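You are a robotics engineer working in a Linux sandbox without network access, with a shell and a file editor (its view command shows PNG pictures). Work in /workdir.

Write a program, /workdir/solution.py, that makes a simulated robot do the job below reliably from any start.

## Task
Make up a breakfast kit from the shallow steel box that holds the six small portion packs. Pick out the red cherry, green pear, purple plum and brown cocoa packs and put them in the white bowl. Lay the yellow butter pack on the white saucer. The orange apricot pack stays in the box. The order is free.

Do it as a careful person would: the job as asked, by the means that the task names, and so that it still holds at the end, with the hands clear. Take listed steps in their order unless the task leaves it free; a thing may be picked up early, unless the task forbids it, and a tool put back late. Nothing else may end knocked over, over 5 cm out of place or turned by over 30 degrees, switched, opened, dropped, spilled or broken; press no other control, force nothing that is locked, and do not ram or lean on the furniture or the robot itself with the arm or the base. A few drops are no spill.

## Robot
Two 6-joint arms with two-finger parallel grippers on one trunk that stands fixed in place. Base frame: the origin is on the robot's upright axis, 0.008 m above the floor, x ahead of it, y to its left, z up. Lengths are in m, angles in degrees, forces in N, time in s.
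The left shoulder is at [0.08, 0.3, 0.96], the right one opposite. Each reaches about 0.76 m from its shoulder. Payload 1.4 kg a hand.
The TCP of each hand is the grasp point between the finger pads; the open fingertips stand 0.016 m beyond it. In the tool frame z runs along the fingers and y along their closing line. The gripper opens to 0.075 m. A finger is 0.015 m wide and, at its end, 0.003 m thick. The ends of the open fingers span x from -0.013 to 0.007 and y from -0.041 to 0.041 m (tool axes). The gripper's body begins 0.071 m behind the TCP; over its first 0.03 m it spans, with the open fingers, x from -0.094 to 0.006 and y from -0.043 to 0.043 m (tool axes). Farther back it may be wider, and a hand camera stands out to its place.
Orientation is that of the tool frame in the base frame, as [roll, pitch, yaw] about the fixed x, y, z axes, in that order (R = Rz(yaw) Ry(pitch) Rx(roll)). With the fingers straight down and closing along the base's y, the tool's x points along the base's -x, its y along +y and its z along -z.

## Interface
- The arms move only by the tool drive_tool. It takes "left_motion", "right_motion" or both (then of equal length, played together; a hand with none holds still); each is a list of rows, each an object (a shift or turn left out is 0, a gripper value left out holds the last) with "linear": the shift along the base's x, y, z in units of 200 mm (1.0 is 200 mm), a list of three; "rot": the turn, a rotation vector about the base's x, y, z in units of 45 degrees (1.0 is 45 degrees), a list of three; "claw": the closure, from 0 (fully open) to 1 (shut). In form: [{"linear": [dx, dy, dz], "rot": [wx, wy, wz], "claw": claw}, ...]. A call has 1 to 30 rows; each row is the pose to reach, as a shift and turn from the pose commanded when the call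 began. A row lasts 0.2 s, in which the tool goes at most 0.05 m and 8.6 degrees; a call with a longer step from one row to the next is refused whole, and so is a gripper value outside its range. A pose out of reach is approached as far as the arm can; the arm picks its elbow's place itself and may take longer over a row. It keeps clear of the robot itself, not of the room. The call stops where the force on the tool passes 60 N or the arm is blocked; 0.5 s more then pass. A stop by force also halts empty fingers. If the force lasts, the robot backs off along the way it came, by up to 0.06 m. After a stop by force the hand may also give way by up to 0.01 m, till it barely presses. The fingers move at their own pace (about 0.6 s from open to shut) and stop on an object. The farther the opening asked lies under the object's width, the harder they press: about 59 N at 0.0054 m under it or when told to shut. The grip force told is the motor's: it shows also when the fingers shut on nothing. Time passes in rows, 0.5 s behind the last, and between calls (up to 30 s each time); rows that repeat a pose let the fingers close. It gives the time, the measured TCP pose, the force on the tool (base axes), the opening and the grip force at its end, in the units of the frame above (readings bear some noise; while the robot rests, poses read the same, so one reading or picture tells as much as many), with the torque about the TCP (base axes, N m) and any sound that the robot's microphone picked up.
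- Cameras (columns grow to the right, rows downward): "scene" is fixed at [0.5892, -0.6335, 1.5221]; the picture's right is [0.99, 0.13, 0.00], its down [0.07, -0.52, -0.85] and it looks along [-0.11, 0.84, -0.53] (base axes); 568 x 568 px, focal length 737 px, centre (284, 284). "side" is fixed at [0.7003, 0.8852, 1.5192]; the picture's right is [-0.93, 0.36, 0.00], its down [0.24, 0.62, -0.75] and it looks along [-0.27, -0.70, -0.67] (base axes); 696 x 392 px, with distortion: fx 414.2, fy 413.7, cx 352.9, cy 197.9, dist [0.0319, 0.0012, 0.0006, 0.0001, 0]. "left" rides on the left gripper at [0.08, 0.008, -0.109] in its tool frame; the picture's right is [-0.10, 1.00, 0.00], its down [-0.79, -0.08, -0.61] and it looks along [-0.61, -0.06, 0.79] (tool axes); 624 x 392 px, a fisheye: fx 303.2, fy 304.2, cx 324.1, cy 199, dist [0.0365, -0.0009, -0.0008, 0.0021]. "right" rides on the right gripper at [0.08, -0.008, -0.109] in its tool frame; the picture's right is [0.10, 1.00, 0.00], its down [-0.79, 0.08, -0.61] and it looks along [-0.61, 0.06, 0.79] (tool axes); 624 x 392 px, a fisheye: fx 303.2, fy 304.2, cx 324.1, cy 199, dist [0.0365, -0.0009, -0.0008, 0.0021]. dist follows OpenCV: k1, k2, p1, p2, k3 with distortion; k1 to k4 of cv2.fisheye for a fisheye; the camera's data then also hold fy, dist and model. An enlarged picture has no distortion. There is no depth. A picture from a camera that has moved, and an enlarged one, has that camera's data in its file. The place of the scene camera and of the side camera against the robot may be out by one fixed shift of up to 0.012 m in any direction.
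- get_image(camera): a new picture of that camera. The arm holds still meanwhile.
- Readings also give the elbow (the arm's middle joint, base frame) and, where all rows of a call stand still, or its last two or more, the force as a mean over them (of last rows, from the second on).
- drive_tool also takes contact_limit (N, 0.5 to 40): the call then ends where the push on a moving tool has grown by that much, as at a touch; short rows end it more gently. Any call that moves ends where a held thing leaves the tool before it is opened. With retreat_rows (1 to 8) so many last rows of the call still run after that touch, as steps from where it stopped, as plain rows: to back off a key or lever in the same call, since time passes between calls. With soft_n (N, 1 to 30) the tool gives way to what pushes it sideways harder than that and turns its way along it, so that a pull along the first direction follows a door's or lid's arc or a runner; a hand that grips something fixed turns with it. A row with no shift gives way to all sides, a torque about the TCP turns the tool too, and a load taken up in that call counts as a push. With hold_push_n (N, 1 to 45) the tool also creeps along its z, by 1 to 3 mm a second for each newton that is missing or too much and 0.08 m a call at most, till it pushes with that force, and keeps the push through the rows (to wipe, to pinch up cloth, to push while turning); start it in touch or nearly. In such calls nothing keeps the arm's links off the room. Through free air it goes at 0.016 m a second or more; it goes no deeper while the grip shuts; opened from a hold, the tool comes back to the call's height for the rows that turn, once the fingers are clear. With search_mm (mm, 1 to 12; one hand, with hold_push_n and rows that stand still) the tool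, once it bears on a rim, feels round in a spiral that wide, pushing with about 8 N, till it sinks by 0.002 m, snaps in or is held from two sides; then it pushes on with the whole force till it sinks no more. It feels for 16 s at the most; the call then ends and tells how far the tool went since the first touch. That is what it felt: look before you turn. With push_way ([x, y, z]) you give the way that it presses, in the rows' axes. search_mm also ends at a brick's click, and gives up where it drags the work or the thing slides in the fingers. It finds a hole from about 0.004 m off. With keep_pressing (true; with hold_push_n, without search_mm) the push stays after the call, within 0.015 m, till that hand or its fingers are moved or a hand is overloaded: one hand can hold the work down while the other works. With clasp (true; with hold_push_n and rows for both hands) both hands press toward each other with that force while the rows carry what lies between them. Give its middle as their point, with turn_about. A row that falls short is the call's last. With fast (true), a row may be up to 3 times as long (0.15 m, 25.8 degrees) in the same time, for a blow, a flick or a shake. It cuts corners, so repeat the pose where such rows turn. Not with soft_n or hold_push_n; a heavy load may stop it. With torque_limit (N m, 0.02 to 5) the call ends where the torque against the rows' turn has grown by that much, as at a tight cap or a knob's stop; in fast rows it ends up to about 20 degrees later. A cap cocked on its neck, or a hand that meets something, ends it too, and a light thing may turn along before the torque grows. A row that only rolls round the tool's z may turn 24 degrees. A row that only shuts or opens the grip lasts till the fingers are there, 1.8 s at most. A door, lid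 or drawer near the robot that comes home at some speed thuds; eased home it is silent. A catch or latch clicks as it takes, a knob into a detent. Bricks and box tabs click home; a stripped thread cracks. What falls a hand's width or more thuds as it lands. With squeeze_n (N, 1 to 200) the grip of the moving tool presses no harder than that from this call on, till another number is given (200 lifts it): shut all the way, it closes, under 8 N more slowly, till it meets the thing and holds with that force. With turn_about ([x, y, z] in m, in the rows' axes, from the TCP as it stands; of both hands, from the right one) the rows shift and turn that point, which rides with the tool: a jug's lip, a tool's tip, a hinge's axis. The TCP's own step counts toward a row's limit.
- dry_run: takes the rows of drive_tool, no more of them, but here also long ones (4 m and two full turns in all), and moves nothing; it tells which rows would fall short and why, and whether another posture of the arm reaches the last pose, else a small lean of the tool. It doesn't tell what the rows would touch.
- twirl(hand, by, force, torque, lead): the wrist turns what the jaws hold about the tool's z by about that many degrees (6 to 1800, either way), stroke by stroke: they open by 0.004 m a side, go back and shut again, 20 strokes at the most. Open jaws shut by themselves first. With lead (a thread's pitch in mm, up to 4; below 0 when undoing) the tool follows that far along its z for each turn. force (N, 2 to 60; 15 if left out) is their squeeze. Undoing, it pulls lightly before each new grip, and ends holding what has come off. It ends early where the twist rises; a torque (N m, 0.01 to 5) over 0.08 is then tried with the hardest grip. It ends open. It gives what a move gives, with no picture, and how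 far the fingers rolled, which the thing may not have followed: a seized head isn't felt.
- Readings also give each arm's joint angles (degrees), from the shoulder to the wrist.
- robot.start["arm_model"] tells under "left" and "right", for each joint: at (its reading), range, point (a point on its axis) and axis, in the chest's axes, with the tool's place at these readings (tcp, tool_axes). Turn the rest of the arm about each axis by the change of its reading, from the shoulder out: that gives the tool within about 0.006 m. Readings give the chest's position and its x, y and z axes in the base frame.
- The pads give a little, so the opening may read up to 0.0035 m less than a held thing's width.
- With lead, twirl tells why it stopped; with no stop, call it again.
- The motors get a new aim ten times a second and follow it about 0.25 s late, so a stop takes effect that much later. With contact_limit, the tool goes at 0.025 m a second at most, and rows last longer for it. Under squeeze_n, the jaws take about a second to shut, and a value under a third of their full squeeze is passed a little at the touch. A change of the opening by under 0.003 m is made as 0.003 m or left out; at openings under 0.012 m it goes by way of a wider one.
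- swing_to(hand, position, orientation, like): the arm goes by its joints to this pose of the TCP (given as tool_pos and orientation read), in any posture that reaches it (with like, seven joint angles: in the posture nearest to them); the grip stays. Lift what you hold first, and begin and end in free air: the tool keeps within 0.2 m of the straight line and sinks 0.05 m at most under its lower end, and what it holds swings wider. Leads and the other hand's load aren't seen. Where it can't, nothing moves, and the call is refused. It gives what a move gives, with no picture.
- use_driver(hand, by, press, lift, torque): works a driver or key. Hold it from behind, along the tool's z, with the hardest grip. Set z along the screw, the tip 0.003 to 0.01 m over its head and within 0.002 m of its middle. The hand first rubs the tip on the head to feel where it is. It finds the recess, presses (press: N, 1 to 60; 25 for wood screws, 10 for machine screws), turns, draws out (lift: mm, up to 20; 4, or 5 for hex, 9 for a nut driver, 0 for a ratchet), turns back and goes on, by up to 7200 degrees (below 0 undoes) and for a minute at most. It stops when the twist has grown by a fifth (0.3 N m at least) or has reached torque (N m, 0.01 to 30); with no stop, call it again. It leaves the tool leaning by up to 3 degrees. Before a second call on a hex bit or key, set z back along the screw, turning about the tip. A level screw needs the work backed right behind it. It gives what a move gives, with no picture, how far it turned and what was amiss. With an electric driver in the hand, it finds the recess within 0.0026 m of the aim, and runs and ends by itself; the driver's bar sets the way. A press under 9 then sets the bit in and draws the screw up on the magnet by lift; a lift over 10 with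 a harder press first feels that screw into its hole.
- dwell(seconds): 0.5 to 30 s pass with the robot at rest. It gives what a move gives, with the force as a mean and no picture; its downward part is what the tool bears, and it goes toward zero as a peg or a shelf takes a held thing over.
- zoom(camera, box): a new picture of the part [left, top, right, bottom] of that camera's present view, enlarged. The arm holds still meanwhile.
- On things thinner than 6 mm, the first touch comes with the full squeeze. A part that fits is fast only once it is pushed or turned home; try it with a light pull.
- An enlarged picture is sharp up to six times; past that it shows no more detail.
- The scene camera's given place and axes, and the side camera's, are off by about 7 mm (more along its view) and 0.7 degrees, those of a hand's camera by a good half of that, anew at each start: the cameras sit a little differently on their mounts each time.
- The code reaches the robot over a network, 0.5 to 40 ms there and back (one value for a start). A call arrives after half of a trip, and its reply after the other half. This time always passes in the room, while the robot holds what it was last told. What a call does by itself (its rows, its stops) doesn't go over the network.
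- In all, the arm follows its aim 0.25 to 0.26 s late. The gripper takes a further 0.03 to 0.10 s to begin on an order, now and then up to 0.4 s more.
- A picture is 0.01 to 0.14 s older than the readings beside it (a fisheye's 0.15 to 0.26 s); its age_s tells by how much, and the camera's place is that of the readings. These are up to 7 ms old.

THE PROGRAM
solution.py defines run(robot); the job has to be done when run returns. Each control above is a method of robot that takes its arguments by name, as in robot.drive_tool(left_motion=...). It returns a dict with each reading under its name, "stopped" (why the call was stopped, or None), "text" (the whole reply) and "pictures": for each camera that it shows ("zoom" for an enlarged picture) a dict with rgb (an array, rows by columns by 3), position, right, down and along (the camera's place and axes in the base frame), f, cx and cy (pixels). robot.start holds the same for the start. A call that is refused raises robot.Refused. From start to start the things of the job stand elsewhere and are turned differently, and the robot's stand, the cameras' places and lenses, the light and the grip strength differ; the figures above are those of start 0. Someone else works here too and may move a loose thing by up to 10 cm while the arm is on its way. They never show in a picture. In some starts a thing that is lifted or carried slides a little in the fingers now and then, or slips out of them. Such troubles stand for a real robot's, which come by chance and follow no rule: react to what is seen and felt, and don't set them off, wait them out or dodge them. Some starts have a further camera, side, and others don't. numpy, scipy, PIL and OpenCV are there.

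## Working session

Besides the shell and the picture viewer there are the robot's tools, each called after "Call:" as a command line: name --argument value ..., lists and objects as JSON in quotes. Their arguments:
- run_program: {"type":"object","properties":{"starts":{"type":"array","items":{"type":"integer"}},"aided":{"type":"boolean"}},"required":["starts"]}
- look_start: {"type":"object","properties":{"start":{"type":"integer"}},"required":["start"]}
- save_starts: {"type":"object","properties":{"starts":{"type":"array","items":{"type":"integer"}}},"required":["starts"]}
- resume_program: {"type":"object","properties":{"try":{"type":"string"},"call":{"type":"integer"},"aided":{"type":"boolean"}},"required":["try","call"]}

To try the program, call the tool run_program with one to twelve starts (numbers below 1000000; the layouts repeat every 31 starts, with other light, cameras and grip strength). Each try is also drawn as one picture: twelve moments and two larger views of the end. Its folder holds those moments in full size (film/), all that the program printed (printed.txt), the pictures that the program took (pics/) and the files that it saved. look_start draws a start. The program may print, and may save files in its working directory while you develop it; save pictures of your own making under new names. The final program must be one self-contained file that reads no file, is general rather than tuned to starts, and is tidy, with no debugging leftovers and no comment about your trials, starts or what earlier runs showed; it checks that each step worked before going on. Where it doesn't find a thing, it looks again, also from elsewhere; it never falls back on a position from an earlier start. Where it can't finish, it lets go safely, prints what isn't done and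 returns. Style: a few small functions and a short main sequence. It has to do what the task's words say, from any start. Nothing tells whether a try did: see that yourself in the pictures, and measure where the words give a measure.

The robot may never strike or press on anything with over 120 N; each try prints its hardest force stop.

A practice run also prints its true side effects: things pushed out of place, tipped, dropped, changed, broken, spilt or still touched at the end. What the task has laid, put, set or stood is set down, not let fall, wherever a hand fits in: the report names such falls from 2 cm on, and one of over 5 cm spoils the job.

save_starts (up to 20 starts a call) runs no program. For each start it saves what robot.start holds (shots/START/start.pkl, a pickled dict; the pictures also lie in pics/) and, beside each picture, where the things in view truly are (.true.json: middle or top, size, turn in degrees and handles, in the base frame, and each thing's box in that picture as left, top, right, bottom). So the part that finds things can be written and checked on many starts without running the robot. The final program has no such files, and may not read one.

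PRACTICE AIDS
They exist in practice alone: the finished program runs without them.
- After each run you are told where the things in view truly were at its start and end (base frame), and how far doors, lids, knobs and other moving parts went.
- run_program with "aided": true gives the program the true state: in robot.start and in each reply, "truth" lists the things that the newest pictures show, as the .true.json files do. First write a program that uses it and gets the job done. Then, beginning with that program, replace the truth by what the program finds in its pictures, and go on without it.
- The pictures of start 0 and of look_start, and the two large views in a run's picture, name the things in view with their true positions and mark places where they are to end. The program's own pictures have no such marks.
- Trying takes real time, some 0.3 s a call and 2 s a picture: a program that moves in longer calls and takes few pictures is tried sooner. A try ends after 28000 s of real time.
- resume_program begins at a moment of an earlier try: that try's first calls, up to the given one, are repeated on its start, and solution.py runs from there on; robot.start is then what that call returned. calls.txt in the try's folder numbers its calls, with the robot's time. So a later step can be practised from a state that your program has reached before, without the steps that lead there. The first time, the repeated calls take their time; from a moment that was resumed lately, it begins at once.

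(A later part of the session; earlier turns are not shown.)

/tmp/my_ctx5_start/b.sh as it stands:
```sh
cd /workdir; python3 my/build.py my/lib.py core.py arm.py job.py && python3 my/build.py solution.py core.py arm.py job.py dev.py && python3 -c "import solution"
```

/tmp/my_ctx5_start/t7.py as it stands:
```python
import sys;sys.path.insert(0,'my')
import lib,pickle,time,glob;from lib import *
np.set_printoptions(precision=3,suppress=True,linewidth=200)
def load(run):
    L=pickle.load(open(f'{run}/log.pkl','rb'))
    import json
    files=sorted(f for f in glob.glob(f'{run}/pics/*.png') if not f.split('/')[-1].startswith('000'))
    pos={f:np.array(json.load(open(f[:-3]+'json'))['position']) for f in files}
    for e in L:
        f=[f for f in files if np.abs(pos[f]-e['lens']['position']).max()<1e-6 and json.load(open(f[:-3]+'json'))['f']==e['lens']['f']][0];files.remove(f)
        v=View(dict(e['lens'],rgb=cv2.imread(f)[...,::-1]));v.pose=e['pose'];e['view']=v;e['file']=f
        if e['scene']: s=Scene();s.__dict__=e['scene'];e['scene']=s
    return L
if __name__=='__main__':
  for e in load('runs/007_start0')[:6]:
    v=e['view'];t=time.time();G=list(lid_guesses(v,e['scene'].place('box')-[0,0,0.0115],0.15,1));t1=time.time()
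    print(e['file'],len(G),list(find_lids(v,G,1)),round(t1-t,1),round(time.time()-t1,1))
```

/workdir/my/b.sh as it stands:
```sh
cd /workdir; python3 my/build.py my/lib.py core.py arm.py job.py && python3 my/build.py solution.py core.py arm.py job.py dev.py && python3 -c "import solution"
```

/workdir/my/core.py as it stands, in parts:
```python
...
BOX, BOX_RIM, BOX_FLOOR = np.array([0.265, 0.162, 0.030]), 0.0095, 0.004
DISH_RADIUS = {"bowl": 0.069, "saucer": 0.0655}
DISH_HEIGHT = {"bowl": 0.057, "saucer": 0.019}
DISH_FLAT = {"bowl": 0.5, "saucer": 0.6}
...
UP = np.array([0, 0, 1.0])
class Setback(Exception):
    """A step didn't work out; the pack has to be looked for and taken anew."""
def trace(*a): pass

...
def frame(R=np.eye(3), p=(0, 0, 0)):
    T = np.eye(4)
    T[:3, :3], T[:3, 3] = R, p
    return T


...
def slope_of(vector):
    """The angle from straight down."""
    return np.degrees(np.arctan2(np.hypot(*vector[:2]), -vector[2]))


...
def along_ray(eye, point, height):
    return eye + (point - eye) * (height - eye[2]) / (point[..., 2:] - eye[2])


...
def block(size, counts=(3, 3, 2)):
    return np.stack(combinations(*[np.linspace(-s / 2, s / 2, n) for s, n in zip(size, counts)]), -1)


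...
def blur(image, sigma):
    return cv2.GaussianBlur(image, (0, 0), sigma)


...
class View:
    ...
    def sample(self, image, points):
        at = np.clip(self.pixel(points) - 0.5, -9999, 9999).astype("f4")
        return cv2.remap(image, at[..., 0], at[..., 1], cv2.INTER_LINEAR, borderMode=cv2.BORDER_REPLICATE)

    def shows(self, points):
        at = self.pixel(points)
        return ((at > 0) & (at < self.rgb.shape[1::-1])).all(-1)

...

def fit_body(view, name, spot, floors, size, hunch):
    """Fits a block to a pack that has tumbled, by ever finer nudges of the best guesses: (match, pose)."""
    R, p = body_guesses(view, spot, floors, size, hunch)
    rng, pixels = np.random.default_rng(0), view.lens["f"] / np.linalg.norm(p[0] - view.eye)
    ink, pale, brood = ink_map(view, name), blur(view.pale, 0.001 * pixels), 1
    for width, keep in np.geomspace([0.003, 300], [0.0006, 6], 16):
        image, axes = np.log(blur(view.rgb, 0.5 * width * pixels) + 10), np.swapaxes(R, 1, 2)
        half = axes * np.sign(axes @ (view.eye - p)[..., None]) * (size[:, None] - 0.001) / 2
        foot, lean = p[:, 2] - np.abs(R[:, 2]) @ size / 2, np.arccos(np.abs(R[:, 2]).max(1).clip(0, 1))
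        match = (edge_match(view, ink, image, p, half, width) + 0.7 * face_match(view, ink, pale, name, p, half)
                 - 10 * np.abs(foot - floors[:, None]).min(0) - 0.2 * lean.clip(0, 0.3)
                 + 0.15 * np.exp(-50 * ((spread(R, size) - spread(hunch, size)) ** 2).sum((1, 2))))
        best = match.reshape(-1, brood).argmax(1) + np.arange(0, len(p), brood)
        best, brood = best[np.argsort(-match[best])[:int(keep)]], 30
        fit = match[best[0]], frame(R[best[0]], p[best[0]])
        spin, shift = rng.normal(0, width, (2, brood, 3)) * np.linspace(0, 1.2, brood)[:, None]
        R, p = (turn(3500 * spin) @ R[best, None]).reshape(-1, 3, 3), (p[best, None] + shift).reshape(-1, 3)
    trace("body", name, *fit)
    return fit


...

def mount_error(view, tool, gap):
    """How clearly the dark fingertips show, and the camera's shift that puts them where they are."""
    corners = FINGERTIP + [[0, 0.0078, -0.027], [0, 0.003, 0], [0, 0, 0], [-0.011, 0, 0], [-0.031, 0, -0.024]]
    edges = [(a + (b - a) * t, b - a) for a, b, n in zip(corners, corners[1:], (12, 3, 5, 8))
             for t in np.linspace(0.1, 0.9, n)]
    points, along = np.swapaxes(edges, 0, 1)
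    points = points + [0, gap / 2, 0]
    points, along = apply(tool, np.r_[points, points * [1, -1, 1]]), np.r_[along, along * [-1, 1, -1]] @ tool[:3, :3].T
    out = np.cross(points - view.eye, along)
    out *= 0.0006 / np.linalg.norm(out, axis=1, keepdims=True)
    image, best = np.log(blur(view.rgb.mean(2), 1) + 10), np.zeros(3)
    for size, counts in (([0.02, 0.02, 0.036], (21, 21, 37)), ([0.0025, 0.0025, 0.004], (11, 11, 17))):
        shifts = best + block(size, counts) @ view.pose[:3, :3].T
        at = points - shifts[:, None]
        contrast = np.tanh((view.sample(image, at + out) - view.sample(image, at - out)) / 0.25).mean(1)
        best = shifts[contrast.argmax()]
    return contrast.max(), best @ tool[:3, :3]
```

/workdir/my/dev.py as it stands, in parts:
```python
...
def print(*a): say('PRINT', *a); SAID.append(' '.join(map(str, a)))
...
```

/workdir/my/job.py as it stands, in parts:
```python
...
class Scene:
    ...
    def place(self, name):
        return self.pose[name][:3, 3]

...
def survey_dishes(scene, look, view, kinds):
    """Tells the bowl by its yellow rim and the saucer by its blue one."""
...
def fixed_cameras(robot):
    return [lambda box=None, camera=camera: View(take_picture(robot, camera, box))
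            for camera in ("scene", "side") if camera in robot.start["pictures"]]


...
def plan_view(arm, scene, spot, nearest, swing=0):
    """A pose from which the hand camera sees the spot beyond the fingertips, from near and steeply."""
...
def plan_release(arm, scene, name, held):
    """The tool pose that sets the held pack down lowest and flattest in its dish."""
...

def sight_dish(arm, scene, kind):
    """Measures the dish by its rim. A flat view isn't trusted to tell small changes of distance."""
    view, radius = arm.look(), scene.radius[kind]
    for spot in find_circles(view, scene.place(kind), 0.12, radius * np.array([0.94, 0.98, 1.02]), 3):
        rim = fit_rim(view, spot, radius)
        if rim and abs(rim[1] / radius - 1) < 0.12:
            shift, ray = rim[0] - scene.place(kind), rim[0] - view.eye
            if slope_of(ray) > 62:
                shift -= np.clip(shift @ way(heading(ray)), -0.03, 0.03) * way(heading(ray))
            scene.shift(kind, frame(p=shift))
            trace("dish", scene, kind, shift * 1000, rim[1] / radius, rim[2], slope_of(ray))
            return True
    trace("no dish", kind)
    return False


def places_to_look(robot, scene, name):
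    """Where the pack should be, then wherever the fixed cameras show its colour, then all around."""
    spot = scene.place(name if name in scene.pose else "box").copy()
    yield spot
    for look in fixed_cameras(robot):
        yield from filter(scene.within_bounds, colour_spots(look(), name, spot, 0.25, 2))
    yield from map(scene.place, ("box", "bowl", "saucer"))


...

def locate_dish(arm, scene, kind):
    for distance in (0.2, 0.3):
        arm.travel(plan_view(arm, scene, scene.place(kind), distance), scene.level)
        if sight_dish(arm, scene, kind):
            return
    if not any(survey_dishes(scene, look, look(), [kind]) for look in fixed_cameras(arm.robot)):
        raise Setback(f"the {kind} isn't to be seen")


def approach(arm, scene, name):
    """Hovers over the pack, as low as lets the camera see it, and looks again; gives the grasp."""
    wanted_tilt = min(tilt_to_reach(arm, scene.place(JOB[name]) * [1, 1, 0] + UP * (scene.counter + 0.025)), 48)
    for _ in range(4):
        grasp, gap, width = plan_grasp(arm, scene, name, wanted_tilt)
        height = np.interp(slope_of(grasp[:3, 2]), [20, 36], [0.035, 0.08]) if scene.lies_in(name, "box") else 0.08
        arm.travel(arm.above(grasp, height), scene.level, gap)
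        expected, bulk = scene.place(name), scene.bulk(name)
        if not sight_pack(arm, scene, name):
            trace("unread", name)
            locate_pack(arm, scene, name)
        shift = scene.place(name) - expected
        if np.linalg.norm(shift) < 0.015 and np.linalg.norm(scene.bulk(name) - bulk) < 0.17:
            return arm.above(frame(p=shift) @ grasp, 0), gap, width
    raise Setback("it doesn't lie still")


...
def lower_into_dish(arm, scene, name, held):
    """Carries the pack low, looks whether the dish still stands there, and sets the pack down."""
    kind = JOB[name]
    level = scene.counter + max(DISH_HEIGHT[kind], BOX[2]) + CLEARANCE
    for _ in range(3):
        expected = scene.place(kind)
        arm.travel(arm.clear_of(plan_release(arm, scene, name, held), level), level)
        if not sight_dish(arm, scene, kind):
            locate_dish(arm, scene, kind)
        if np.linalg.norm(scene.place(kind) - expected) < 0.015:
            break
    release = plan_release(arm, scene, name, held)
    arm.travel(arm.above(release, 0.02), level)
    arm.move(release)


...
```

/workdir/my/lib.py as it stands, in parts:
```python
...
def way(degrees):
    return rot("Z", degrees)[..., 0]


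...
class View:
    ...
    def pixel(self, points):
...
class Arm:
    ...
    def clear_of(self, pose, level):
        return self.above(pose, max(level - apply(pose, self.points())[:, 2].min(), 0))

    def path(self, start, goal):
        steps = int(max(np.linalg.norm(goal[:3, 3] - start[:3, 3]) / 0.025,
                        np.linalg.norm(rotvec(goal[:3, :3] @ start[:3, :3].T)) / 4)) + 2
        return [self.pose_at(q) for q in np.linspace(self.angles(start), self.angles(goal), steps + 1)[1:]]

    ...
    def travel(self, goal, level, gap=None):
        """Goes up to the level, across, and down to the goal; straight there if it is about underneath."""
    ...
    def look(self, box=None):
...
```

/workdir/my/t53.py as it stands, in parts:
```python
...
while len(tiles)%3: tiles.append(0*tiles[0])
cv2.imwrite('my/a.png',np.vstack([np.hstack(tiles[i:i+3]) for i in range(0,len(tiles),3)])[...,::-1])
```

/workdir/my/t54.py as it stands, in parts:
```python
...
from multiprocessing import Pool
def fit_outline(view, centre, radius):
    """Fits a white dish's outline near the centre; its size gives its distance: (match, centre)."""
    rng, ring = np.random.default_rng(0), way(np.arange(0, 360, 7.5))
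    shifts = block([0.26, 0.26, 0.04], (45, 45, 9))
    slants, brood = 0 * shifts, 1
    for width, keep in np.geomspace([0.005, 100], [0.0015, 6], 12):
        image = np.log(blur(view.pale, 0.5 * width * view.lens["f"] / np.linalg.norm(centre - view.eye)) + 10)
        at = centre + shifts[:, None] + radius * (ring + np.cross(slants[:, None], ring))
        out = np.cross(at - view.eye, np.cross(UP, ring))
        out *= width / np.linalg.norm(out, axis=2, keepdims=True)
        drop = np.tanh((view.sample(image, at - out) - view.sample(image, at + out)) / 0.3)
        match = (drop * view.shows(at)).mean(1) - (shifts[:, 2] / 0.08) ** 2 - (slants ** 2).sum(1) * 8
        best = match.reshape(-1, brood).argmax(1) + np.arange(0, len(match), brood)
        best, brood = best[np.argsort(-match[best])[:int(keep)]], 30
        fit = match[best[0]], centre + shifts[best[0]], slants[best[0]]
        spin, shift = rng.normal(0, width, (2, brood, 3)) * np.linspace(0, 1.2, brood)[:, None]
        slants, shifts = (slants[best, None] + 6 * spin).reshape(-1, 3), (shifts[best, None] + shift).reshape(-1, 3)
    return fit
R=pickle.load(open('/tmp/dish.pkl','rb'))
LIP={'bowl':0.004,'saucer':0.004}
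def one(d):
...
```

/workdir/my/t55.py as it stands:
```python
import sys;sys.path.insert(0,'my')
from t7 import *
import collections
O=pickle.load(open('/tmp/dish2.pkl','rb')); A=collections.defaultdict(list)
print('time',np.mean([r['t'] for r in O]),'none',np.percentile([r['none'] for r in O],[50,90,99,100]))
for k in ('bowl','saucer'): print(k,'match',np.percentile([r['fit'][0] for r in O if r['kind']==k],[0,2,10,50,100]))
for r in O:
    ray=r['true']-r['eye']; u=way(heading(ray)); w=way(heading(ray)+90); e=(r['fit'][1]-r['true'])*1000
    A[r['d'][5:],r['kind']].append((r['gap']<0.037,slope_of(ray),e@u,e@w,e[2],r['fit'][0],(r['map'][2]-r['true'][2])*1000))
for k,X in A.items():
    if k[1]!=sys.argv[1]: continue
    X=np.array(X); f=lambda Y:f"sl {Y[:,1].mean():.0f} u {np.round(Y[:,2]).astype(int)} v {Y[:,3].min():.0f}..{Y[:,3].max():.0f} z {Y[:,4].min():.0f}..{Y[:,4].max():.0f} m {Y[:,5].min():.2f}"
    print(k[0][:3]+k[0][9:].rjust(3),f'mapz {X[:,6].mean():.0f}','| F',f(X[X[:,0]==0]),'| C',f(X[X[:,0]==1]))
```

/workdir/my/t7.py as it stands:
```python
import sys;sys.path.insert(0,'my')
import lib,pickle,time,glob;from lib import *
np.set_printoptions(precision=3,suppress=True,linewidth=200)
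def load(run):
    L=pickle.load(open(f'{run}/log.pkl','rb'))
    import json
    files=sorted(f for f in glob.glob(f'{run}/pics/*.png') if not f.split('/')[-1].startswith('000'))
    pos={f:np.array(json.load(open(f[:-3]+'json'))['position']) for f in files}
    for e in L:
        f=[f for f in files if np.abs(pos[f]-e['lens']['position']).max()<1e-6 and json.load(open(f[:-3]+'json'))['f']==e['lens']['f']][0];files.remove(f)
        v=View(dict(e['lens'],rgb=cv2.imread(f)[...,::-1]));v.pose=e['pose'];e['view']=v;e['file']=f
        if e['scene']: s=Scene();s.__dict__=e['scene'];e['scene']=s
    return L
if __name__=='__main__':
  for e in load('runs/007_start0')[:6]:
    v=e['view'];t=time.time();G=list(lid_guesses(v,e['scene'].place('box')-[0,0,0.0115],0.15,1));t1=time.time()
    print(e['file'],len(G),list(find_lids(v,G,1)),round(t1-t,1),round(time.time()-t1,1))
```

```bash
cd /workdir && python3 my/t55.py saucer | tr -s ' ' | cut -c1-150 | tail -28; cat > my/t56.py <<'E'
import sys;sys.path.insert(0,'my')
from t7 import *
O=pickle.load(open('/tmp/dish2.pkl','rb'))
for k in ('bowl','saucer'): print(k,np.percentile([r['tr'] for r in O if r['kind']==k],[0,10,50,90,100])*1000)
tiles=[]; cache={}
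med={}
for r in O: med.setdefault((r['d'],r['kind']),[]).append(r['fit'][1]-r['true'])
for r in O: r['dev']=np.linalg.norm((r['fit'][1]-r['true']-np.median(med[r['d'],r['kind']],0))[:2])
print(np.percentile([r['dev']*1000 for r in O],[50,90,97,99,100]))
for r in sorted(O,key=lambda r:-r['dev'])[:6]:
    if r['d'] not in cache: cache[r['d']]={e['n']:e for e in load(r['d'])}
    v=cache[r['d']][r['n']]['view']; im=v.rgb.astype('u1').copy(); ring=way(np.arange(0,360,10))
    for P,col in [(r['true']+r['tr']*ring,(0,255,0)),(r['fit'][1]+(r['radius']+0.004)*(ring+np.cross(r['fit'][2],ring)),(255,0,0))]:
        for q in v.pixel(P): cv2.circle(im,tuple(q.round().astype(int)),1,col,-1)
    im=cv2.rotate(im[:260,110:540],cv2.ROTATE_180); cv2.putText(im,f"{r['d'][5:]}#{r['n']} {r['dev']*1000:.0f} m{r['fit'][0]:.2f}",(2,14),0,0.5,(255,255,0),1); tiles.append(im)
cv2.imwrite('my/a.png',np.vstack([np.hstack(tiles[i:i+3]) for i in range(0,len(tiles),3)])[...,::-1])
E
python3 my/t56.py
```

```text
012 2 mapz -1 | F sl 54 u [6 6] v -1..-1 z -9..-8 m 0.86 | C sl 61 u [7] v -5..-5 z -6..-6 m 0.78
012 23 mapz 0 | F sl 48 u [6 5] v -8..-7 z -3..-3 m 0.84 | C sl 54 u [9] v -6..-6 z -7..-7 m 0.82
012 24 mapz 8 | F sl 48 u [13 6 7] v -9..-5 z -7..-6 m 0.77 | C sl 60 u [7] v -7..-7 z -2..-2 m 0.72
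012 27 mapz 9 | F sl 48 u [7 6] v -13..-9 z 1..4 m 0.86 | C sl 52 u [8] v -7..-7 z 7..7 m 0.60
012 9 mapz -2 | F sl 56 u [7 5] v 1..3 z -14..-12 m 0.85 | C sl 74 u [8] v -0..-0 z -9..-9 m 0.87
013 3 mapz -2 | F sl 47 u [4 3] v -1..1 z -11..-11 m 0.81 | C sl 63 u [5] v -2..-2 z -10..-10 m 0.85
013 4 mapz 1 | F sl 49 u [5 4] v -7..-6 z -5..-4 m 0.85 | C sl 52 u [11] v -4..-4 z -3..-3 m 0.73
013 5 mapz -0 | F sl 49 u [2 2] v -4..-2 z -9..-8 m 0.84 | C sl 51 u [8] v -2..-2 z -8..-8 m 0.73
013 9 mapz -3 | F sl 56 u [7 8] v 1..3 z -17..-14 m 0.86 | C sl 72 u [7] v -1..-1 z -9..-9 m 0.89
014 37 mapz 12 | F sl 36 u [19 21] v -24..-18 z -1..-0 m 0.87 | C sl 36 u [22] v -20..-20 z -1..-1 m 0.74
014 39 mapz 12 | F sl 52 u [6 7 5] v -12..-9 z 3..4 m 0.85 | C sl 60 u [6] v -14..-14 z 4..4 m 0.65
014 41 mapz 5 | F sl 49 u [4 3] v -7..-7 z -6..-4 m 0.82 | C sl 53 u [3 4] v -9..-8 z -4..-3 m 0.74
014 42 mapz -1 | F sl 54 u [5 4] v -2..1 z -9..-8 m 0.88 | C sl 68 u [5] v -7..-7 z -5..-5 m 0.90
014 44 mapz -0 | F sl 55 u [7 5] v -4..-4 z -7..-6 m 0.82 | C sl 71 u [7] v -4..-4 z -4..-4 m 0.81
014 45 mapz 3 | F sl 56 u [5 0] v -5..-5 z -5..-3 m 0.83 | C sl 71 u [4] v -7..-7 z 1..1 m 0.84
014 46 mapz 3 | F sl 52 u [11 13] v -8..-8 z -4..0 m 0.84 | C sl 67 u [11] v -6..-6 z -1..-1 m 0.84
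014 47 mapz 8 | F sl 53 u [14 13] v -10..-9 z -5..-5 m 0.85 | C sl 64 u [10] v -8..-8 z 2..2 m 0.76
016 17 mapz 10 | F sl 46 u [3 5] v -15..-13 z -2..-2 m 0.83 | C sl 54 u [3] v -11..-11 z 0..0 m 0.57
016 48 mapz 10 | F sl 44 u [4 6] v -16..-9 z -4..-3 m 0.83 | C sl 54 u [4] v -11..-11 z -0..-0 m 0.73
021 21 mapz -1 | F sl 49 u [1 0] v -3..-2 z -10..-10 m 0.86 | C sl 53 u [2] v -2..-2 z -9..-9 m 0.71
021 25 mapz -5 | F sl 54 u [ 8 11] v 3..6 z -11..-9 m 0.86 | C sl 68 u [9] v 0..0 z -8..-8 m 0.88
022 21 mapz -2 | F sl 49 u [3 0] v -3..-3 z -11..-10 m 0.85 | C sl 54 u [3] v -2..-2 z -8..-8 m 0.61
022 25 mapz -4 | F sl 53 u [8 8] v 3..5 z -10..-10 m 0.84 | C sl 70 u [11] v -2..-2 z -10..-10 m 0.89
023 1 mapz 13 | F sl 48 u [12 10] v -16..-9 z -3..3 m 0.81 | C sl 57 u [9] v -12..-12 z 7..7 m 0.68
023 41 mapz 4 | F sl 49 u [4 5] v -6..-6 z -5..2 m 0.83 | C sl 57 u [4] v -8..-8 z -2..-2 m 0.74
024 26 mapz 0 | F sl 52 u [14 10] v -5..0 z -21..-21 m 0.79 | C sl 70 u [14] v -1..-1 z -8..-8 m 0.86
024 3 mapz -8 | F sl 48 u [5 4] v -1..1 z -13..-13 m 0.81 | C sl 66 u [7] v -2..-2 z -10..-10 m 0.75
024 30 mapz -1 | F sl 37 u [ 1 -1] v -1..1 z -3..-3 m 0.87 | C sl 70 u [2] v -1..-1 z -3..-3 m 0.93
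bowl [74. 74. 74. 74. 74.]
saucer [65.  65.5 69.  74.5 75.5]
[ 1.676  4.542  7.484 15.544 57.474]
```

View /workdir/my/a.png

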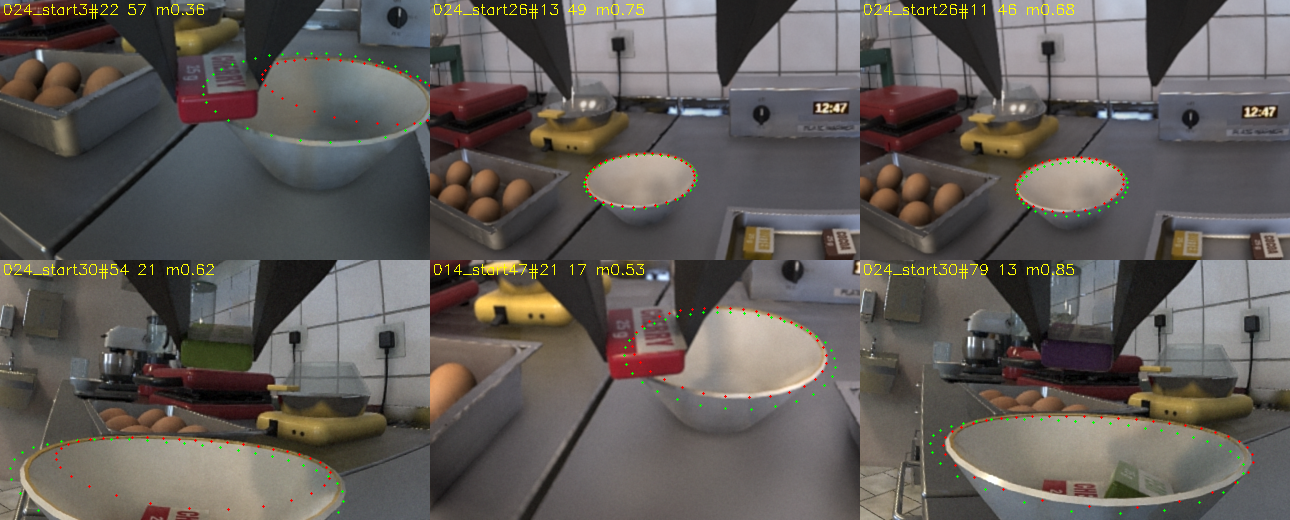

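```bash
cd /workdir && python3 - <<'E'
s=open('my/core.py').read()
new='''def fit_outline(view, centre, radius):
    """Fits a white dish's outline near the centre, so that its size gives its distance: (match, centre)."""
    rng, ring = np.random.default_rng(0), way(np.arange(0, 360, 7.5))
    shifts, pixels = block([0.26, 0.26, 0.04], (45, 45, 9)), view.lens["f"] / np.linalg.norm(centre - view.eye)
    slants, brood = 0 * shifts, 1
    for width, keep in np.geomspace([0.005, 150], [0.0015, 6], 12):
        image = np.log(blur(view.pale, 0.5 * width * pixels) + 10)
        at = centre + shifts[:, None] + radius * (ring + np.cross(slants[:, None], ring))
        out = np.cross(at - view.eye, np.cross(UP, ring))
        out *= width / np.linalg.norm(out, axis=2, keepdims=True)
        drop = np.tanh((view.sample(image, at - out) - view.sample(image, at + out)) / 0.3)
        match = (drop * view.shows(at)).mean(1) - (shifts[:, 2] / 0.08) ** 2 - 8 * (slants ** 2).sum(1)
        best, brood = fittest(match, brood, keep), 30
        fit = match[best[0]], centre + shifts[best[0]]
        spin, shift = rng.normal(0, width, (2, brood, 3)) * np.linspace(0, 1.2, brood)[:, None]
        slants, shifts = (slants[best, None] + 6 * spin).reshape(-1, 3), (shifts[best, None] + shift).reshape(-1, 3)
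    return fit


def mount_error('''
s=s.replace('def mount_error(',new,1)
old='''        best = match.reshape(-1, brood).argmax(1) + np.arange(0, len(p), brood)
        best, brood = best[np.argsort(-match[best])[:int(keep)]], 30
'''
assert old in s
s=s.replace(old,'''        best, brood = fittest(match, brood, keep), 30
''')
s=s.replace('''def fit_body(view''','''def fittest(match, brood, keep):
    """The best guess of each brood, for the best broods."""
    best = match.reshape(-1, brood).argmax(1) + np.arange(0, len(match), brood)
    return best[np.argsort(-match[best])[:int(keep)]]


def fit_body(view''',1)
s=s.replace('''DISH_RADIUS = {"bowl": 0.069, "saucer": 0.0655}
''','''DISH_RADIUS, DISH_LIP = {"bowl": 0.069, "saucer": 0.0655}, 0.0028
''')
open('my/core.py','w').write(s)
s=open('my/job.py').read()
a=s.index('def sight_dish('); b=s.index('def places_to_look(')
s=s[:a]+'''def sight_dish(arm, scene, kind):
    """Measures the dish by its outline; gives how far it is from where it was expected."""
    view, expected = arm.look(), scene.place(kind)
    match, centre = fit_outline(view, expected, scene.radius[kind] + DISH_LIP)
    trace("outline", kind, match, (centre - expected) * 1000)
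    if match < 0.5:
        return np.inf
    centre = along_ray(view.eye, centre, expected[2] + np.clip(centre[2] - expected[2], -0.015, 0.015))
    scene.shift(kind, frame(p=(centre - expected) * [1, 1, 0]))
    trace("dish", scene, kind, (centre - expected) * 1000, slope_of(centre - view.eye))
    return np.linalg.norm(scene.place(kind) - expected)


'''+s[b:]
old=s[s.index('def locate_dish('):s.index('def approach(')]
s=s.replace(old,'''def locate_dish(arm, scene, kind):
    """Looks till two sightings of the dish agree."""
    for distance in (0.2, 0.24, 0.3, 0.22):
        arm.travel(plan_view(arm, scene, scene.place(kind), distance), scene.level)
        if sight_dish(arm, scene, kind) < 0.02:
            return
    if not any(survey_dishes(scene, look, look(), [kind]) for look in fixed_cameras(arm.robot)):
        raise Setback(f"the {kind} isn't to be seen")


''')
old='''        expected = scene.place(kind)
        arm.travel(arm.clear_of(plan_release(arm, scene, name, held), level), level)
        if not sight_dish(arm, scene, kind):
            locate_dish(arm, scene, kind)
        if np.linalg.norm(scene.place(kind) - expected) < 0.015:
            break
'''
assert old in s
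s=s.replace(old,'''        arm.travel(arm.clear_of(plan_release(arm, scene, name, held), level), level)
        if sight_dish(arm, scene, kind) < 0.015:
            break
        locate_dish(arm, scene, kind)
''')
open('my/job.py','w').write(s)
E
cat > my/t57.py <<'E'
import re,glob,sys,numpy as np
for f in sorted(glob.glob('/workdir/runs/*/trace.txt')):
    if f.split('/')[3][:3] not in sys.argv[1:]: continue
    out=[]; tot=np.zeros(3); cur='-'; D={}
    for l in open(f):
        if l.strip().startswith('release'): cur=l.split()[1][:3]
        m=re.search(r'TRUE cereal bowl (\[.*?\]) \S+ \S+ was (\[.*?\])',l)
        if m:
            d=(np.array(eval(m[1]))-eval(m[2]))*1000
            if np.linalg.norm(d)<25: tot+=d; D[cur]=D.get(cur,0)+d[:2]
            else: out.append('JUMP')
    if D or out: print(f.split('/')[3],round(np.linalg.norm(tot)),{k:v.round().astype(int).tolist() for k,v in D.items()},*out)
E
python3 my/t57.py 011 012 013 014 016 021 022 023 024; sh my/b.sh
```

```text
011_start12 11 {'che': [-11, 1]}
011_start26 13 {'plu': [-8, 3], 'coc': [-5, -5]}
012_start2 0 {} JUMP
012_start24 4 {'che': [-4, 2]}
014_start37 4 {'che': [3, 3]}
014_start46 0 {} JUMP
014_start47 5 {'che': [-5, 2]} JUMP
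021_start21 5 {'che': [-4, 3]} JUMP
023_start1 5 {'che': [3, 4]}
024_start26 5 {'che': [-3, 2], 'pea': [-2, -4]}
024_start3 17 {'che': [-16, 5], 'coc': [1, 4]} JUMP
024_start30 6 {'che': [-3, 2], 'plu': [3, -8]}
```

Call:
run_program --starts '[3,51,47,26,24,12,30]' --aided true

```text
start 3: the program ran to its end; ended at 195 s after 119 calls; force stops 0; side effects: none; picture: runs/025_start3/film.png
truly, at the start (base frame, m): cherry portion middle [0.598, 0.438, 0.871], turned 179.0 degrees; cereal bowl middle [0.583, 0.589, 0.889], turned -9.0 degrees; pear portion middle [0.597, 0.358, 0.871], turned 179.0 degrees; plum portion middle [0.595, 0.278, 0.871], turned 179.0 degrees; cocoa portion middle [0.672, 0.356, 0.871], turned 179.0 degrees; butter portion middle [0.673, 0.446, 0.871], turned 179.0 degrees; saucer middle [0.608, 0.123, 0.869], turned -170.0 degrees; probe thermometer middle [0.573, -0.199, 0.871], turned -91.0 degrees; blending pot middle [0.648, -0.473, 0.915], turned 179.0 degrees; salad counter top drawer middle [0.682, -0.204, 0.677], slid to 0.0 (shut 0.0, open 0.46); ice maker switch middle [0.723, -0.065, 0.94], turned to -0.0 degrees (shut 0.0, open 44.0); egg middle [0.606, 0.786, 0.883], turned -177.0 degrees
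truly, at the end (base frame, m): cherry portion middle [0.576, 0.604, 0.881], turned -153.0 degrees; cereal bowl middle [0.583, 0.589, 0.889], turned -9.0 degrees; pear portion middle [0.591, 0.574, 0.881], turned -153.0 degrees; plum portion middle [0.576, 0.607, 0.896], turned -167.0 degrees; cocoa portion middle [0.595, 0.569, 0.896], turned -153.0 degrees; butter portion middle [0.61, 0.12, 0.876], turned 162.0 degrees; saucer middle [0.608, 0.123, 0.869], turned -170.0 degrees; probe thermometer switch middle [0.545, -0.306, 0.869], turned to -0.0 degrees (shut 0.0, open 44.0); probe thermometer middle [0.573, -0.199, 0.871], turned -91.0 degrees; blending pot middle [0.648, -0.473, 0.915], turned 179.0 degrees; salad counter top drawer middle [0.682, -0.204, 0.677], slid to 0.0 (shut 0.0, open 0.46); ice maker switch middle [0.723, -0.065, 0.94], turned to -0.0 degrees (shut 0.0, open 44.0)
truly, parts that move: salad counter top drawer slides from 0 (shut) to 460 (open) mm: 0 at the start, 0 to 0 on the way, 0 at the end; ice maker switch turns from 0 (shut) to 44 (open) degrees: -0 at the start, -0 to -0 on the way, -0 at the end; plate warmer door turns from 0 (shut) to 100 (open) degrees: 0 at the start, 0 to 0 on the way, 0 at the end; plate warmer dial turns from 0 (shut) to 180 (open) degrees: 0 at the start, 0 to 0 on the way, 0 at the end; probe thermometer switch turns from 0 (shut) to 44 (open) degrees: -0 at the start, -0 to -0 on the way, -0 at the end; ice maker lid turns from 0 (shut) to 100 (open) degrees: -0 at the start, -0 to -0 on the way, -0 at the end
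 1 ['done']

start 51: the program ran to its end; ended at 195 s after 121 calls; force stops 0; side effects: none; picture: runs/025_start51/film.png
truly, at the start (base frame, m): cherry portion middle [0.593, 0.227, 0.881], turned 175.0 degrees; cereal bowl middle [0.679, 0.384, 0.899], turned 171.0 degrees; pear portion middle [0.586, 0.148, 0.881], turned 175.0 degrees; plum portion middle [0.578, 0.068, 0.881], turned 175.0 degrees; cocoa portion middle [0.66, 0.141, 0.881], turned 175.0 degrees; butter portion middle [0.668, 0.23, 0.881], turned 175.0 degrees; saucer middle [0.611, -0.093, 0.879], turned 67.0 degrees; probe thermometer middle [0.523, -0.406, 0.881], turned -95.0 degrees; probe thermometer switch middle [0.487, -0.511, 0.878], turned to -0.0 degrees (shut 0.0, open 44.0); fruit pan middle [0.625, 0.144, 0.885], turned -95.0 degrees; salad counter top drawer middle [0.558, -0.412, 0.687], slid to 0.0729 (shut 0.0, open 0.46); ice maker switch middle [0.682, -0.283, 0.95], turned to -0.0 degrees (shut 0.0, open 44.0); side plate middle [0.56, -0.313, 0.638], turned -86.0 degrees; side plate middle [0.539, -0.51, 0.638], turned -91.0 degrees; apricot portion middle [0.652, 0.051, 0.881], turned 175.0 degrees; egg middle [0.625, 0.574, 0.893], turned 179.0 degrees
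truly, at the end (base frame, m): cherry portion middle [0.677, 0.391, 0.891], turned -169.0 degrees; cereal bowl middle [0.675, 0.378, 0.899], turned 172.0 degrees; pear portion middle [0.68, 0.357, 0.898], turned -168.0 degrees; plum portion middle [0.661, 0.392, 0.905], turned -171.0 degrees; cocoa portion middle [0.674, 0.348, 0.911], turned -176.0 degrees; butter portion middle [0.613, -0.105, 0.886], turned 144.0 degrees; saucer middle [0.611, -0.093, 0.879], turned 67.0 degrees; probe thermometer middle [0.523, -0.406, 0.881], turned -95.0 degrees; probe thermometer switch middle [0.487, -0.511, 0.878], turned to -0.0 degrees (shut 0.0, open 44.0); salad counter top drawer middle [0.558, -0.412, 0.687], slid to 0.0729 (shut 0.0, open 0.46); ice maker switch middle [0.682, -0.283, 0.95], turned to -0.0 degrees (shut 0.0, open 44.0); fruit pan middle [0.628, 0.144, 0.885], turned -95.0 degrees; side plate middle [0.56, -0.313, 0.638], turned -86.0 degrees; side plate middle [0.539, -0.51, 0.638], turned -91.0 degrees; egg middle [0.625, 0.574, 0.893], turned 179.0 degrees; apricot portion middle [0.655, 0.051, 0.881], turned 175.0 degrees
truly, parts that move: probe thermometer switch turns from 0 (shut) to 44 (open) degrees: -0 at the start, -0 to -0 on the way, -0 at the end; salad counter top drawer slides from 0 (shut) to 460 (open) mm: 72.9 at the start, 72.9 to 72.9 on the way, 72.9 at the end; ice maker switch turns from 0 (shut) to 44 (open) degrees: -0 at the start, -0 to -0 on the way, -0 at the end; plate warmer door turns from 0 (shut) to 100 (open) degrees: 0 at the start, 0 to 0 on the way, 0 at the end; plate warmer dial turns from 0 (shut) to 180 (open) degrees: 0 at the start, 0 to 0 on the way, 0 at the end
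 1 ['done']

start 47: the program ran to its end; ended at 198 s after 123 calls; force stops 0; side effects: none; picture: runs/025_start47/film.png
truly, at the start (base frame, m): cherry portion middle [0.557, 0.336, 0.869], turned -176.0 degrees; cereal bowl middle [0.612, 0.5, 0.887], turned 82.0 degrees; pear portion middle [0.562, 0.257, 0.869], turned -176.0 degrees; plum portion middle [0.567, 0.177, 0.869], turned -176.0 degrees; cocoa portion middle [0.637, 0.262, 0.869], turned -176.0 degrees; butter portion middle [0.631, 0.351, 0.869], turned -176.0 degrees; saucer middle [0.681, 0.024, 0.868], turned -83.0 degrees; probe thermometer middle [0.587, -0.3, 0.869], turned -86.0 degrees; egg middle [0.534, 0.684, 0.881], turned -172.0 degrees; egg middle [0.529, 0.758, 0.881], turned -171.0 degrees; ice maker switch middle [0.725, -0.153, 0.938], turned to -0.0 degrees (shut 0.0, open 44.0); salad counter top drawer middle [0.696, -0.296, 0.675], slid to 0.0 (shut 0.0, open 0.46); egg pan middle [0.567, 0.746, 0.883], turned -86.0 degrees; egg middle [0.524, 0.833, 0.881], turned -172.0 degrees; egg middle [0.595, 0.677, 0.882], turned -177.0 degrees; blending pot middle [0.685, -0.567, 0.913], turned -176.0 degrees
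truly, at the end (base frame, m): cherry portion middle [0.52, 0.485, 0.879], turned -158.0 degrees; cereal bowl middle [0.527, 0.469, 0.887], turned 82.0 degrees; pear portion middle [0.532, 0.453, 0.879], turned -160.0 degrees; plum portion middle [0.528, 0.486, 0.893], turned 175.0 degrees; cocoa portion middle [0.538, 0.444, 0.898], turned -147.0 degrees; butter portion middle [0.696, 0.014, 0.874], turned 156.0 degrees; saucer middle [0.681, 0.024, 0.868], turned -83.0 degrees; probe thermometer switch middle [0.569, -0.409, 0.866], turned to -0.0 degrees (shut 0.0, open 44.0); probe thermometer middle [0.587, -0.3, 0.869], turned -86.0 degrees; egg middle [0.534, 0.684, 0.881], turned -172.0 degrees; ice maker switch middle [0.725, -0.153, 0.938], turned to -0.0 degrees (shut 0.0, open 44.0); salad counter top drawer middle [0.696, -0.296, 0.675], slid to 0.0 (shut 0.0, open 0.46); egg middle [0.529, 0.758, 0.881], turned -171.0 degrees; blending pot middle [0.685, -0.567, 0.913], turned -176.0 degrees; egg pan middle [0.567, 0.746, 0.883], turned -86.0 degrees; egg middle [0.595, 0.677, 0.882], turned -177.0 degrees
truly, parts that move: ice maker switch turns from 0 (shut) to 44 (open) degrees: -0 at the start, -0 to -0 on the way, -0 at the end; salad counter top drawer slides from 0 (shut) to 460 (open) mm: 0 at the start, 0 to 0 on the way, 0 at the end; plate warmer door turns from 0 (shut) to 100 (open) degrees: 0 at the start, 0 to 0 on the way, 0 at the end; egg boiler switch turns from 0 (shut) to 44 (open) degrees: -0 at the start, -0 to -0 on the way, -0 at the end; plate warmer dial turns from 0 (shut) to 180 (open) degrees: 0 at the start, 0 to 0 on the way, 0 at the end; probe thermometer switch turns from 0 (shut) to 44 (open) degrees: -0 at the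 start, -0 to -0 on the way, -0 at the end; ice maker lid turns from 0 (shut) to 100 (open) degrees: -0 at the start, -0 to -0 on the way, -0 at the end
 1 ['done']

start 26: the program ran to its end; ended at 238 s after 136 calls; force stops 0; side effects: cherry portion was let fall 3 cm into its place; picture: runs/025_start26/film.png
truly, at the start (base frame, m): cherry portion middle [0.636, 0.389, 0.877], turned 174.0 degrees; cereal bowl middle [0.782, 0.544, 0.894], turned 178.0 degrees; pear portion middle [0.628, 0.309, 0.877], turned 174.0 degrees; plum portion middle [0.619, 0.23, 0.877], turned 174.0 degrees; cocoa portion middle [0.702, 0.302, 0.877], turned 174.0 degrees; butter portion middle [0.712, 0.391, 0.877], turned 174.0 degrees; saucer middle [0.672, 0.08, 0.875], turned -4.0 degrees; probe thermometer middle [0.558, -0.244, 0.876], turned -96.0 degrees; blending pot middle [0.61, -0.523, 0.92], turned 174.0 degrees; salad counter top drawer middle [0.666, -0.258, 0.683], slid to 0.0 (shut 0.0, open 0.46); ice maker switch middle [0.719, -0.122, 0.945], turned to -0.0 degrees (shut 0.0, open 44.0)
truly, at the end (base frame, m): cherry portion middle [0.77, 0.54, 0.887], turned -158.0 degrees; cereal bowl middle [0.76, 0.551, 0.894], turned 168.0 degrees; pear portion middle [0.775, 0.532, 0.902], turned -125.0 degrees; plum portion middle [0.753, 0.569, 0.89], turned -158.0 degrees; cocoa portion middle [0.739, 0.531, 0.905], turned -139.0 degrees; butter portion middle [0.675, 0.075, 0.882], turned 161.0 degrees; saucer middle [0.672, 0.08, 0.875], turned -4.0 degrees; probe thermometer switch middle [0.521, -0.348, 0.874], turned to -0.0 degrees (shut 0.0, open 44.0); probe thermometer middle [0.558, -0.244, 0.876], turned -96.0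 degrees; blending pot middle [0.61, -0.523, 0.92], turned 174.0 degrees; salad counter top drawer middle [0.666, -0.258, 0.683], slid to 0.0 (shut 0.0, open 0.46); ice maker switch middle [0.719, -0.122, 0.945], turned to -0.0 degrees (shut 0.0, open 44.0)
truly, parts that move: salad counter top drawer slides from 0 (shut) to 460 (open) mm: 0 at the start, 0 to 0 on the way, 0 at the end; ice maker switch turns from 0 (shut) to 44 (open) degrees: -0 at the start, -0 to -0 on the way, -0 at the end; plate warmer door turns from 0 (shut) to 100 (open) degrees: 0 at the start, 0 to 0 on the way, 0 at the end; egg boiler switch turns from 0 (shut) to 44 (open) degrees: -0 at the start, -0 to -0 on the way, -0 at the end; plate warmer dial turns from 0 (shut) to 180 (open) degrees: 0 at the start, 0 to 0 on the way, 0 at the end; ice maker lid turns from 0 (shut) to 100 (open) degrees: -0 at the start, -0 to -0 on the way, -0 at the end; probe thermometer switch turns from 0 (shut) to 44 (open) degrees: -0 at the start, -0 to -0 on the way, -0 at the end
pear: the fingers didn't get hold of it 2 ['done']

start 24: the program ran to its end; ended at 213 s after 124 calls; force stops 0; side effects: cherry portion was let fall 2 cm into its place; picture: runs/025_start24/film.png
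truly, at the start (base frame, m): cherry portion middle [0.604, 0.472, 0.878], turned -175.0 degrees; cereal bowl middle [0.685, 0.658, 0.896], turned 97.0 degrees; pear portion middle [0.612, 0.392, 0.878], turned -175.0 degrees; plum portion middle [0.619, 0.313, 0.878], turned -175.0 degrees; cocoa portion middle [0.686, 0.399, 0.878], turned -175.0 degrees; butter portion middle [0.678, 0.489, 0.878], turned -175.0 degrees; saucer middle [0.656, 0.155, 0.877], turned 26.0 degrees; probe thermometer middle [0.652, -0.164, 0.878], turned -85.0 degrees; blending pot middle [0.758, -0.427, 0.922], turned -175.0 degrees; egg middle [0.572, 0.818, 0.89], turned -170.0 degrees; salad counter top drawer middle [0.761, -0.156, 0.684], slid to 0.0 (shut 0.0, open 0.46)
truly, at the end (base frame, m): cherry portion middle [0.67, 0.674, 0.888], turned -151.0 degrees; cereal bowl middle [0.675, 0.667, 0.896], turned 89.0 degrees; pear portion middle [0.692, 0.644, 0.897], turned -144.0 degrees; plum portion middle [0.67, 0.694, 0.903], turned -174.0 degrees; cocoa portion middle [0.656, 0.652, 0.903], turned -152.0 degrees; butter portion middle [0.66, 0.15, 0.884], turned 167.0 degrees; saucer middle [0.656, 0.155, 0.877], turned 26.0 degrees; probe thermometer switch middle [0.637, -0.273, 0.875], turned to -0.0 degrees (shut 0.0, open 44.0); probe thermometer middle [0.652, -0.164, 0.878], turned -85.0 degrees; blending pot middle [0.758, -0.427, 0.922], turned -175.0 degrees; salad counter top drawer middle [0.761, -0.156, 0.684], slid to 0.0 (shut 0.0, open 0.46); egg middle [0.572, 0.818, 0.89], turned -170.0 degrees
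truly, parts that move: salad counter top drawer slides from 0 (shut) to 460 (open) mm: 0 at the start, 0 to 0 on the way, 0 at the end; plate warmer dial turns from 0 (shut) to 180 (open) degrees: 0 at the start, 0 to 0 on the way, 0 at the end; plate warmer door turns from 0 (shut) to 100 (open) degrees: 0 at the start, 0 to 0 on the way, 0 at the end; egg boiler switch turns from 0 (shut) to 44 (open) degrees: -0 at the start, -0 to -0 on the way, -0 at the end; ice maker switch turns from 0 (shut) to 44 (open) degrees: -0 at the start, -0 to -0 on the way, -0 at the end; probe thermometer switch turns from 0 (shut) to 44 (open) degrees: -0 at the start, -0 to -0 on the way, -0 at the end; ice maker lid turns from 0 (shut) to 100 (open) degrees: -0 at the start, -0 to -0 on the way, -0 at the end
 1 ['done']

start 12: the program ran to its end; ended at 205 s after 118 calls; force stops 0; side effects: none; picture: runs/025_start12/film.png
truly, at the start (base frame, m): cherry portion middle [0.564, 0.598, 0.872], turned -177.0 degrees; cereal bowl middle [0.589, 0.763, 0.89], turned 109.0 degrees; pear portion middle [0.568, 0.518, 0.872], turned -177.0 degrees; plum portion middle [0.572, 0.438, 0.872], turned -177.0 degrees; cocoa portion middle [0.643, 0.522, 0.872], turned -177.0 degrees; butter portion middle [0.638, 0.612, 0.872], turned -177.0 degrees; saucer middle [0.59, 0.273, 0.87], turned -74.0 degrees; probe thermometer switch middle [0.564, -0.148, 0.87], turned to -0.0 degrees (shut 0.0, open 44.0); probe thermometer middle [0.584, -0.039, 0.872], turned -87.0 degrees; blending pot middle [0.678, -0.307, 0.916], turned -177.0 degrees; fruit pan middle [0.608, 0.52, 0.876], turned -87.0 degrees; salad counter top drawer middle [0.693, -0.036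, 0.678], slid to 0.0 (shut 0.0, open 0.46)
truly, at the end (base frame, m): cherry portion middle [0.579, 0.773, 0.882], turned -138.0 degrees; cereal bowl middle [0.586, 0.76, 0.89], turned 104.0 degrees; pear portion middle [0.599, 0.745, 0.889], turned -138.0 degrees; plum portion middle [0.57, 0.774, 0.896], turned -128.0 degrees; cocoa portion middle [0.604, 0.738, 0.9], turned -137.0 degrees; butter portion middle [0.591, 0.271, 0.876], turned 176.0 degrees; saucer middle [0.59, 0.273, 0.87], turned -74.0 degrees; probe thermometer switch middle [0.564, -0.148, 0.87], turned to -0.0 degrees (shut 0.0, open 44.0); probe thermometer middle [0.584, -0.039, 0.872], turned -87.0 degrees; blending pot middle [0.678, -0.307, 0.916], turned -177.0 degrees; fruit pan middle [0.608, 0.52, 0.876], turned -87.0 degrees; salad counter top drawer middle [0.693, -0.036, 0.678], slid to 0.0 (shut 0.0, open 0.46)
truly, parts that move: probe thermometer switch turns from 0 (shut) to 44 (open) degrees: -0 at the start, -0 to -0 on the way, -0 at the end; salad counter top drawer slides from 0 (shut) to 460 (open) mm: 0 at the start, 0 to 0 on the way, 0 at the end; ice maker switch turns from 0 (shut) to 44 (open) degrees: -0 at the start, -0 to -0 on the way, -0 at the end; plate warmer dial turns from 0 (shut) to 180 (open) degrees: 0 at the start, 0 to 0 on the way, 0 at the end; plate warmer door turns from 0 (shut) to 100 (open) degrees: 0 at the start, 0 to 0 on the way, 0 at the end; ice maker lid turns from 0 (shut) to 100 (open) degrees: -0 at the start, -0 to -0 on the way, -0 at the end
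 1 ['done']

start 30: the program ran to its end; ended at 209 s after 120 calls; force stops 0; side effects: cocoa portion was let fall 2 cm into its place; picture: runs/025_start30/film.png
truly, at the start (base frame, m): cherry portion middle [0.617, -0.161, 0.863], turned 142.0 degrees; cereal bowl middle [0.707, -0.024, 0.881], turned -44.0 degrees; pear portion middle [0.568, -0.224, 0.863], turned 142.0 degrees; plum portion middle [0.518, -0.286, 0.863], turned 142.0 degrees; cocoa portion middle [0.627, -0.27, 0.863], turned 142.0 degrees; butter portion middle [0.682, -0.199, 0.863], turned 142.0 degrees; saucer middle [0.473, -0.449, 0.862], turned 120.0 degrees; apricot portion middle [0.571, -0.341, 0.863], turned 142.0 degrees; fruit pan middle [0.599, -0.248, 0.867], turned -128.0 degrees; ice maker switch middle [0.415, -0.637, 0.932], turned to -0.0 degrees (shut 0.0, open 44.0); plate warmer door middle [0.5, -0.167, 0.49], turned to 0.0 degrees (shut 0.0, open 100.0)
truly, at the end (base frame, m): cherry portion middle [0.7, -0.007, 0.873], turned -166.0 degrees; cereal bowl middle [0.701, -0.023, 0.881], turned -45.0 degrees; pear portion middle [0.707, -0.04, 0.873], turned -164.0 degrees; plum portion middle [0.69, -0.006, 0.887], turned -163.0 degrees; cocoa portion middle [0.7, -0.044, 0.887], turned -145.0 degrees; butter portion middle [0.481, -0.453, 0.868], turned 158.0 degrees; saucer middle [0.473, -0.449, 0.862], turned 120.0 degrees; apricot portion middle [0.571, -0.341, 0.863], turned 142.0 degrees; fruit pan middle [0.599, -0.248, 0.867], turned -128.0 degrees; ice maker switch middle [0.415, -0.637, 0.932], turned to -0.0 degrees (shut 0.0, open 44.0)
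truly, parts that move: ice maker switch turns from 0 (shut) to 44 (open) degrees: -0 at the start, -0 to -0 on the way, -0 at the end; plate warmer door turns from 0 (shut) to 100 (open) degrees: 0 at the start, 0 to 0 on the way, 0 at the end; plate warmer dial turns from 0 (shut) to 180 (open) degrees: 0 at the start, 0 to 0 on the way, 0 at the end; ice maker lid turns from 0 (shut) to 100 (open) degrees: -0 at the start, -0 to -0 on the way, -0 at the end; salad counter top drawer slides from 0 (shut) to 460 (open) mm: 0 at the start, 0 to 0 on the way, 0 at the end
 1 ['done']
```

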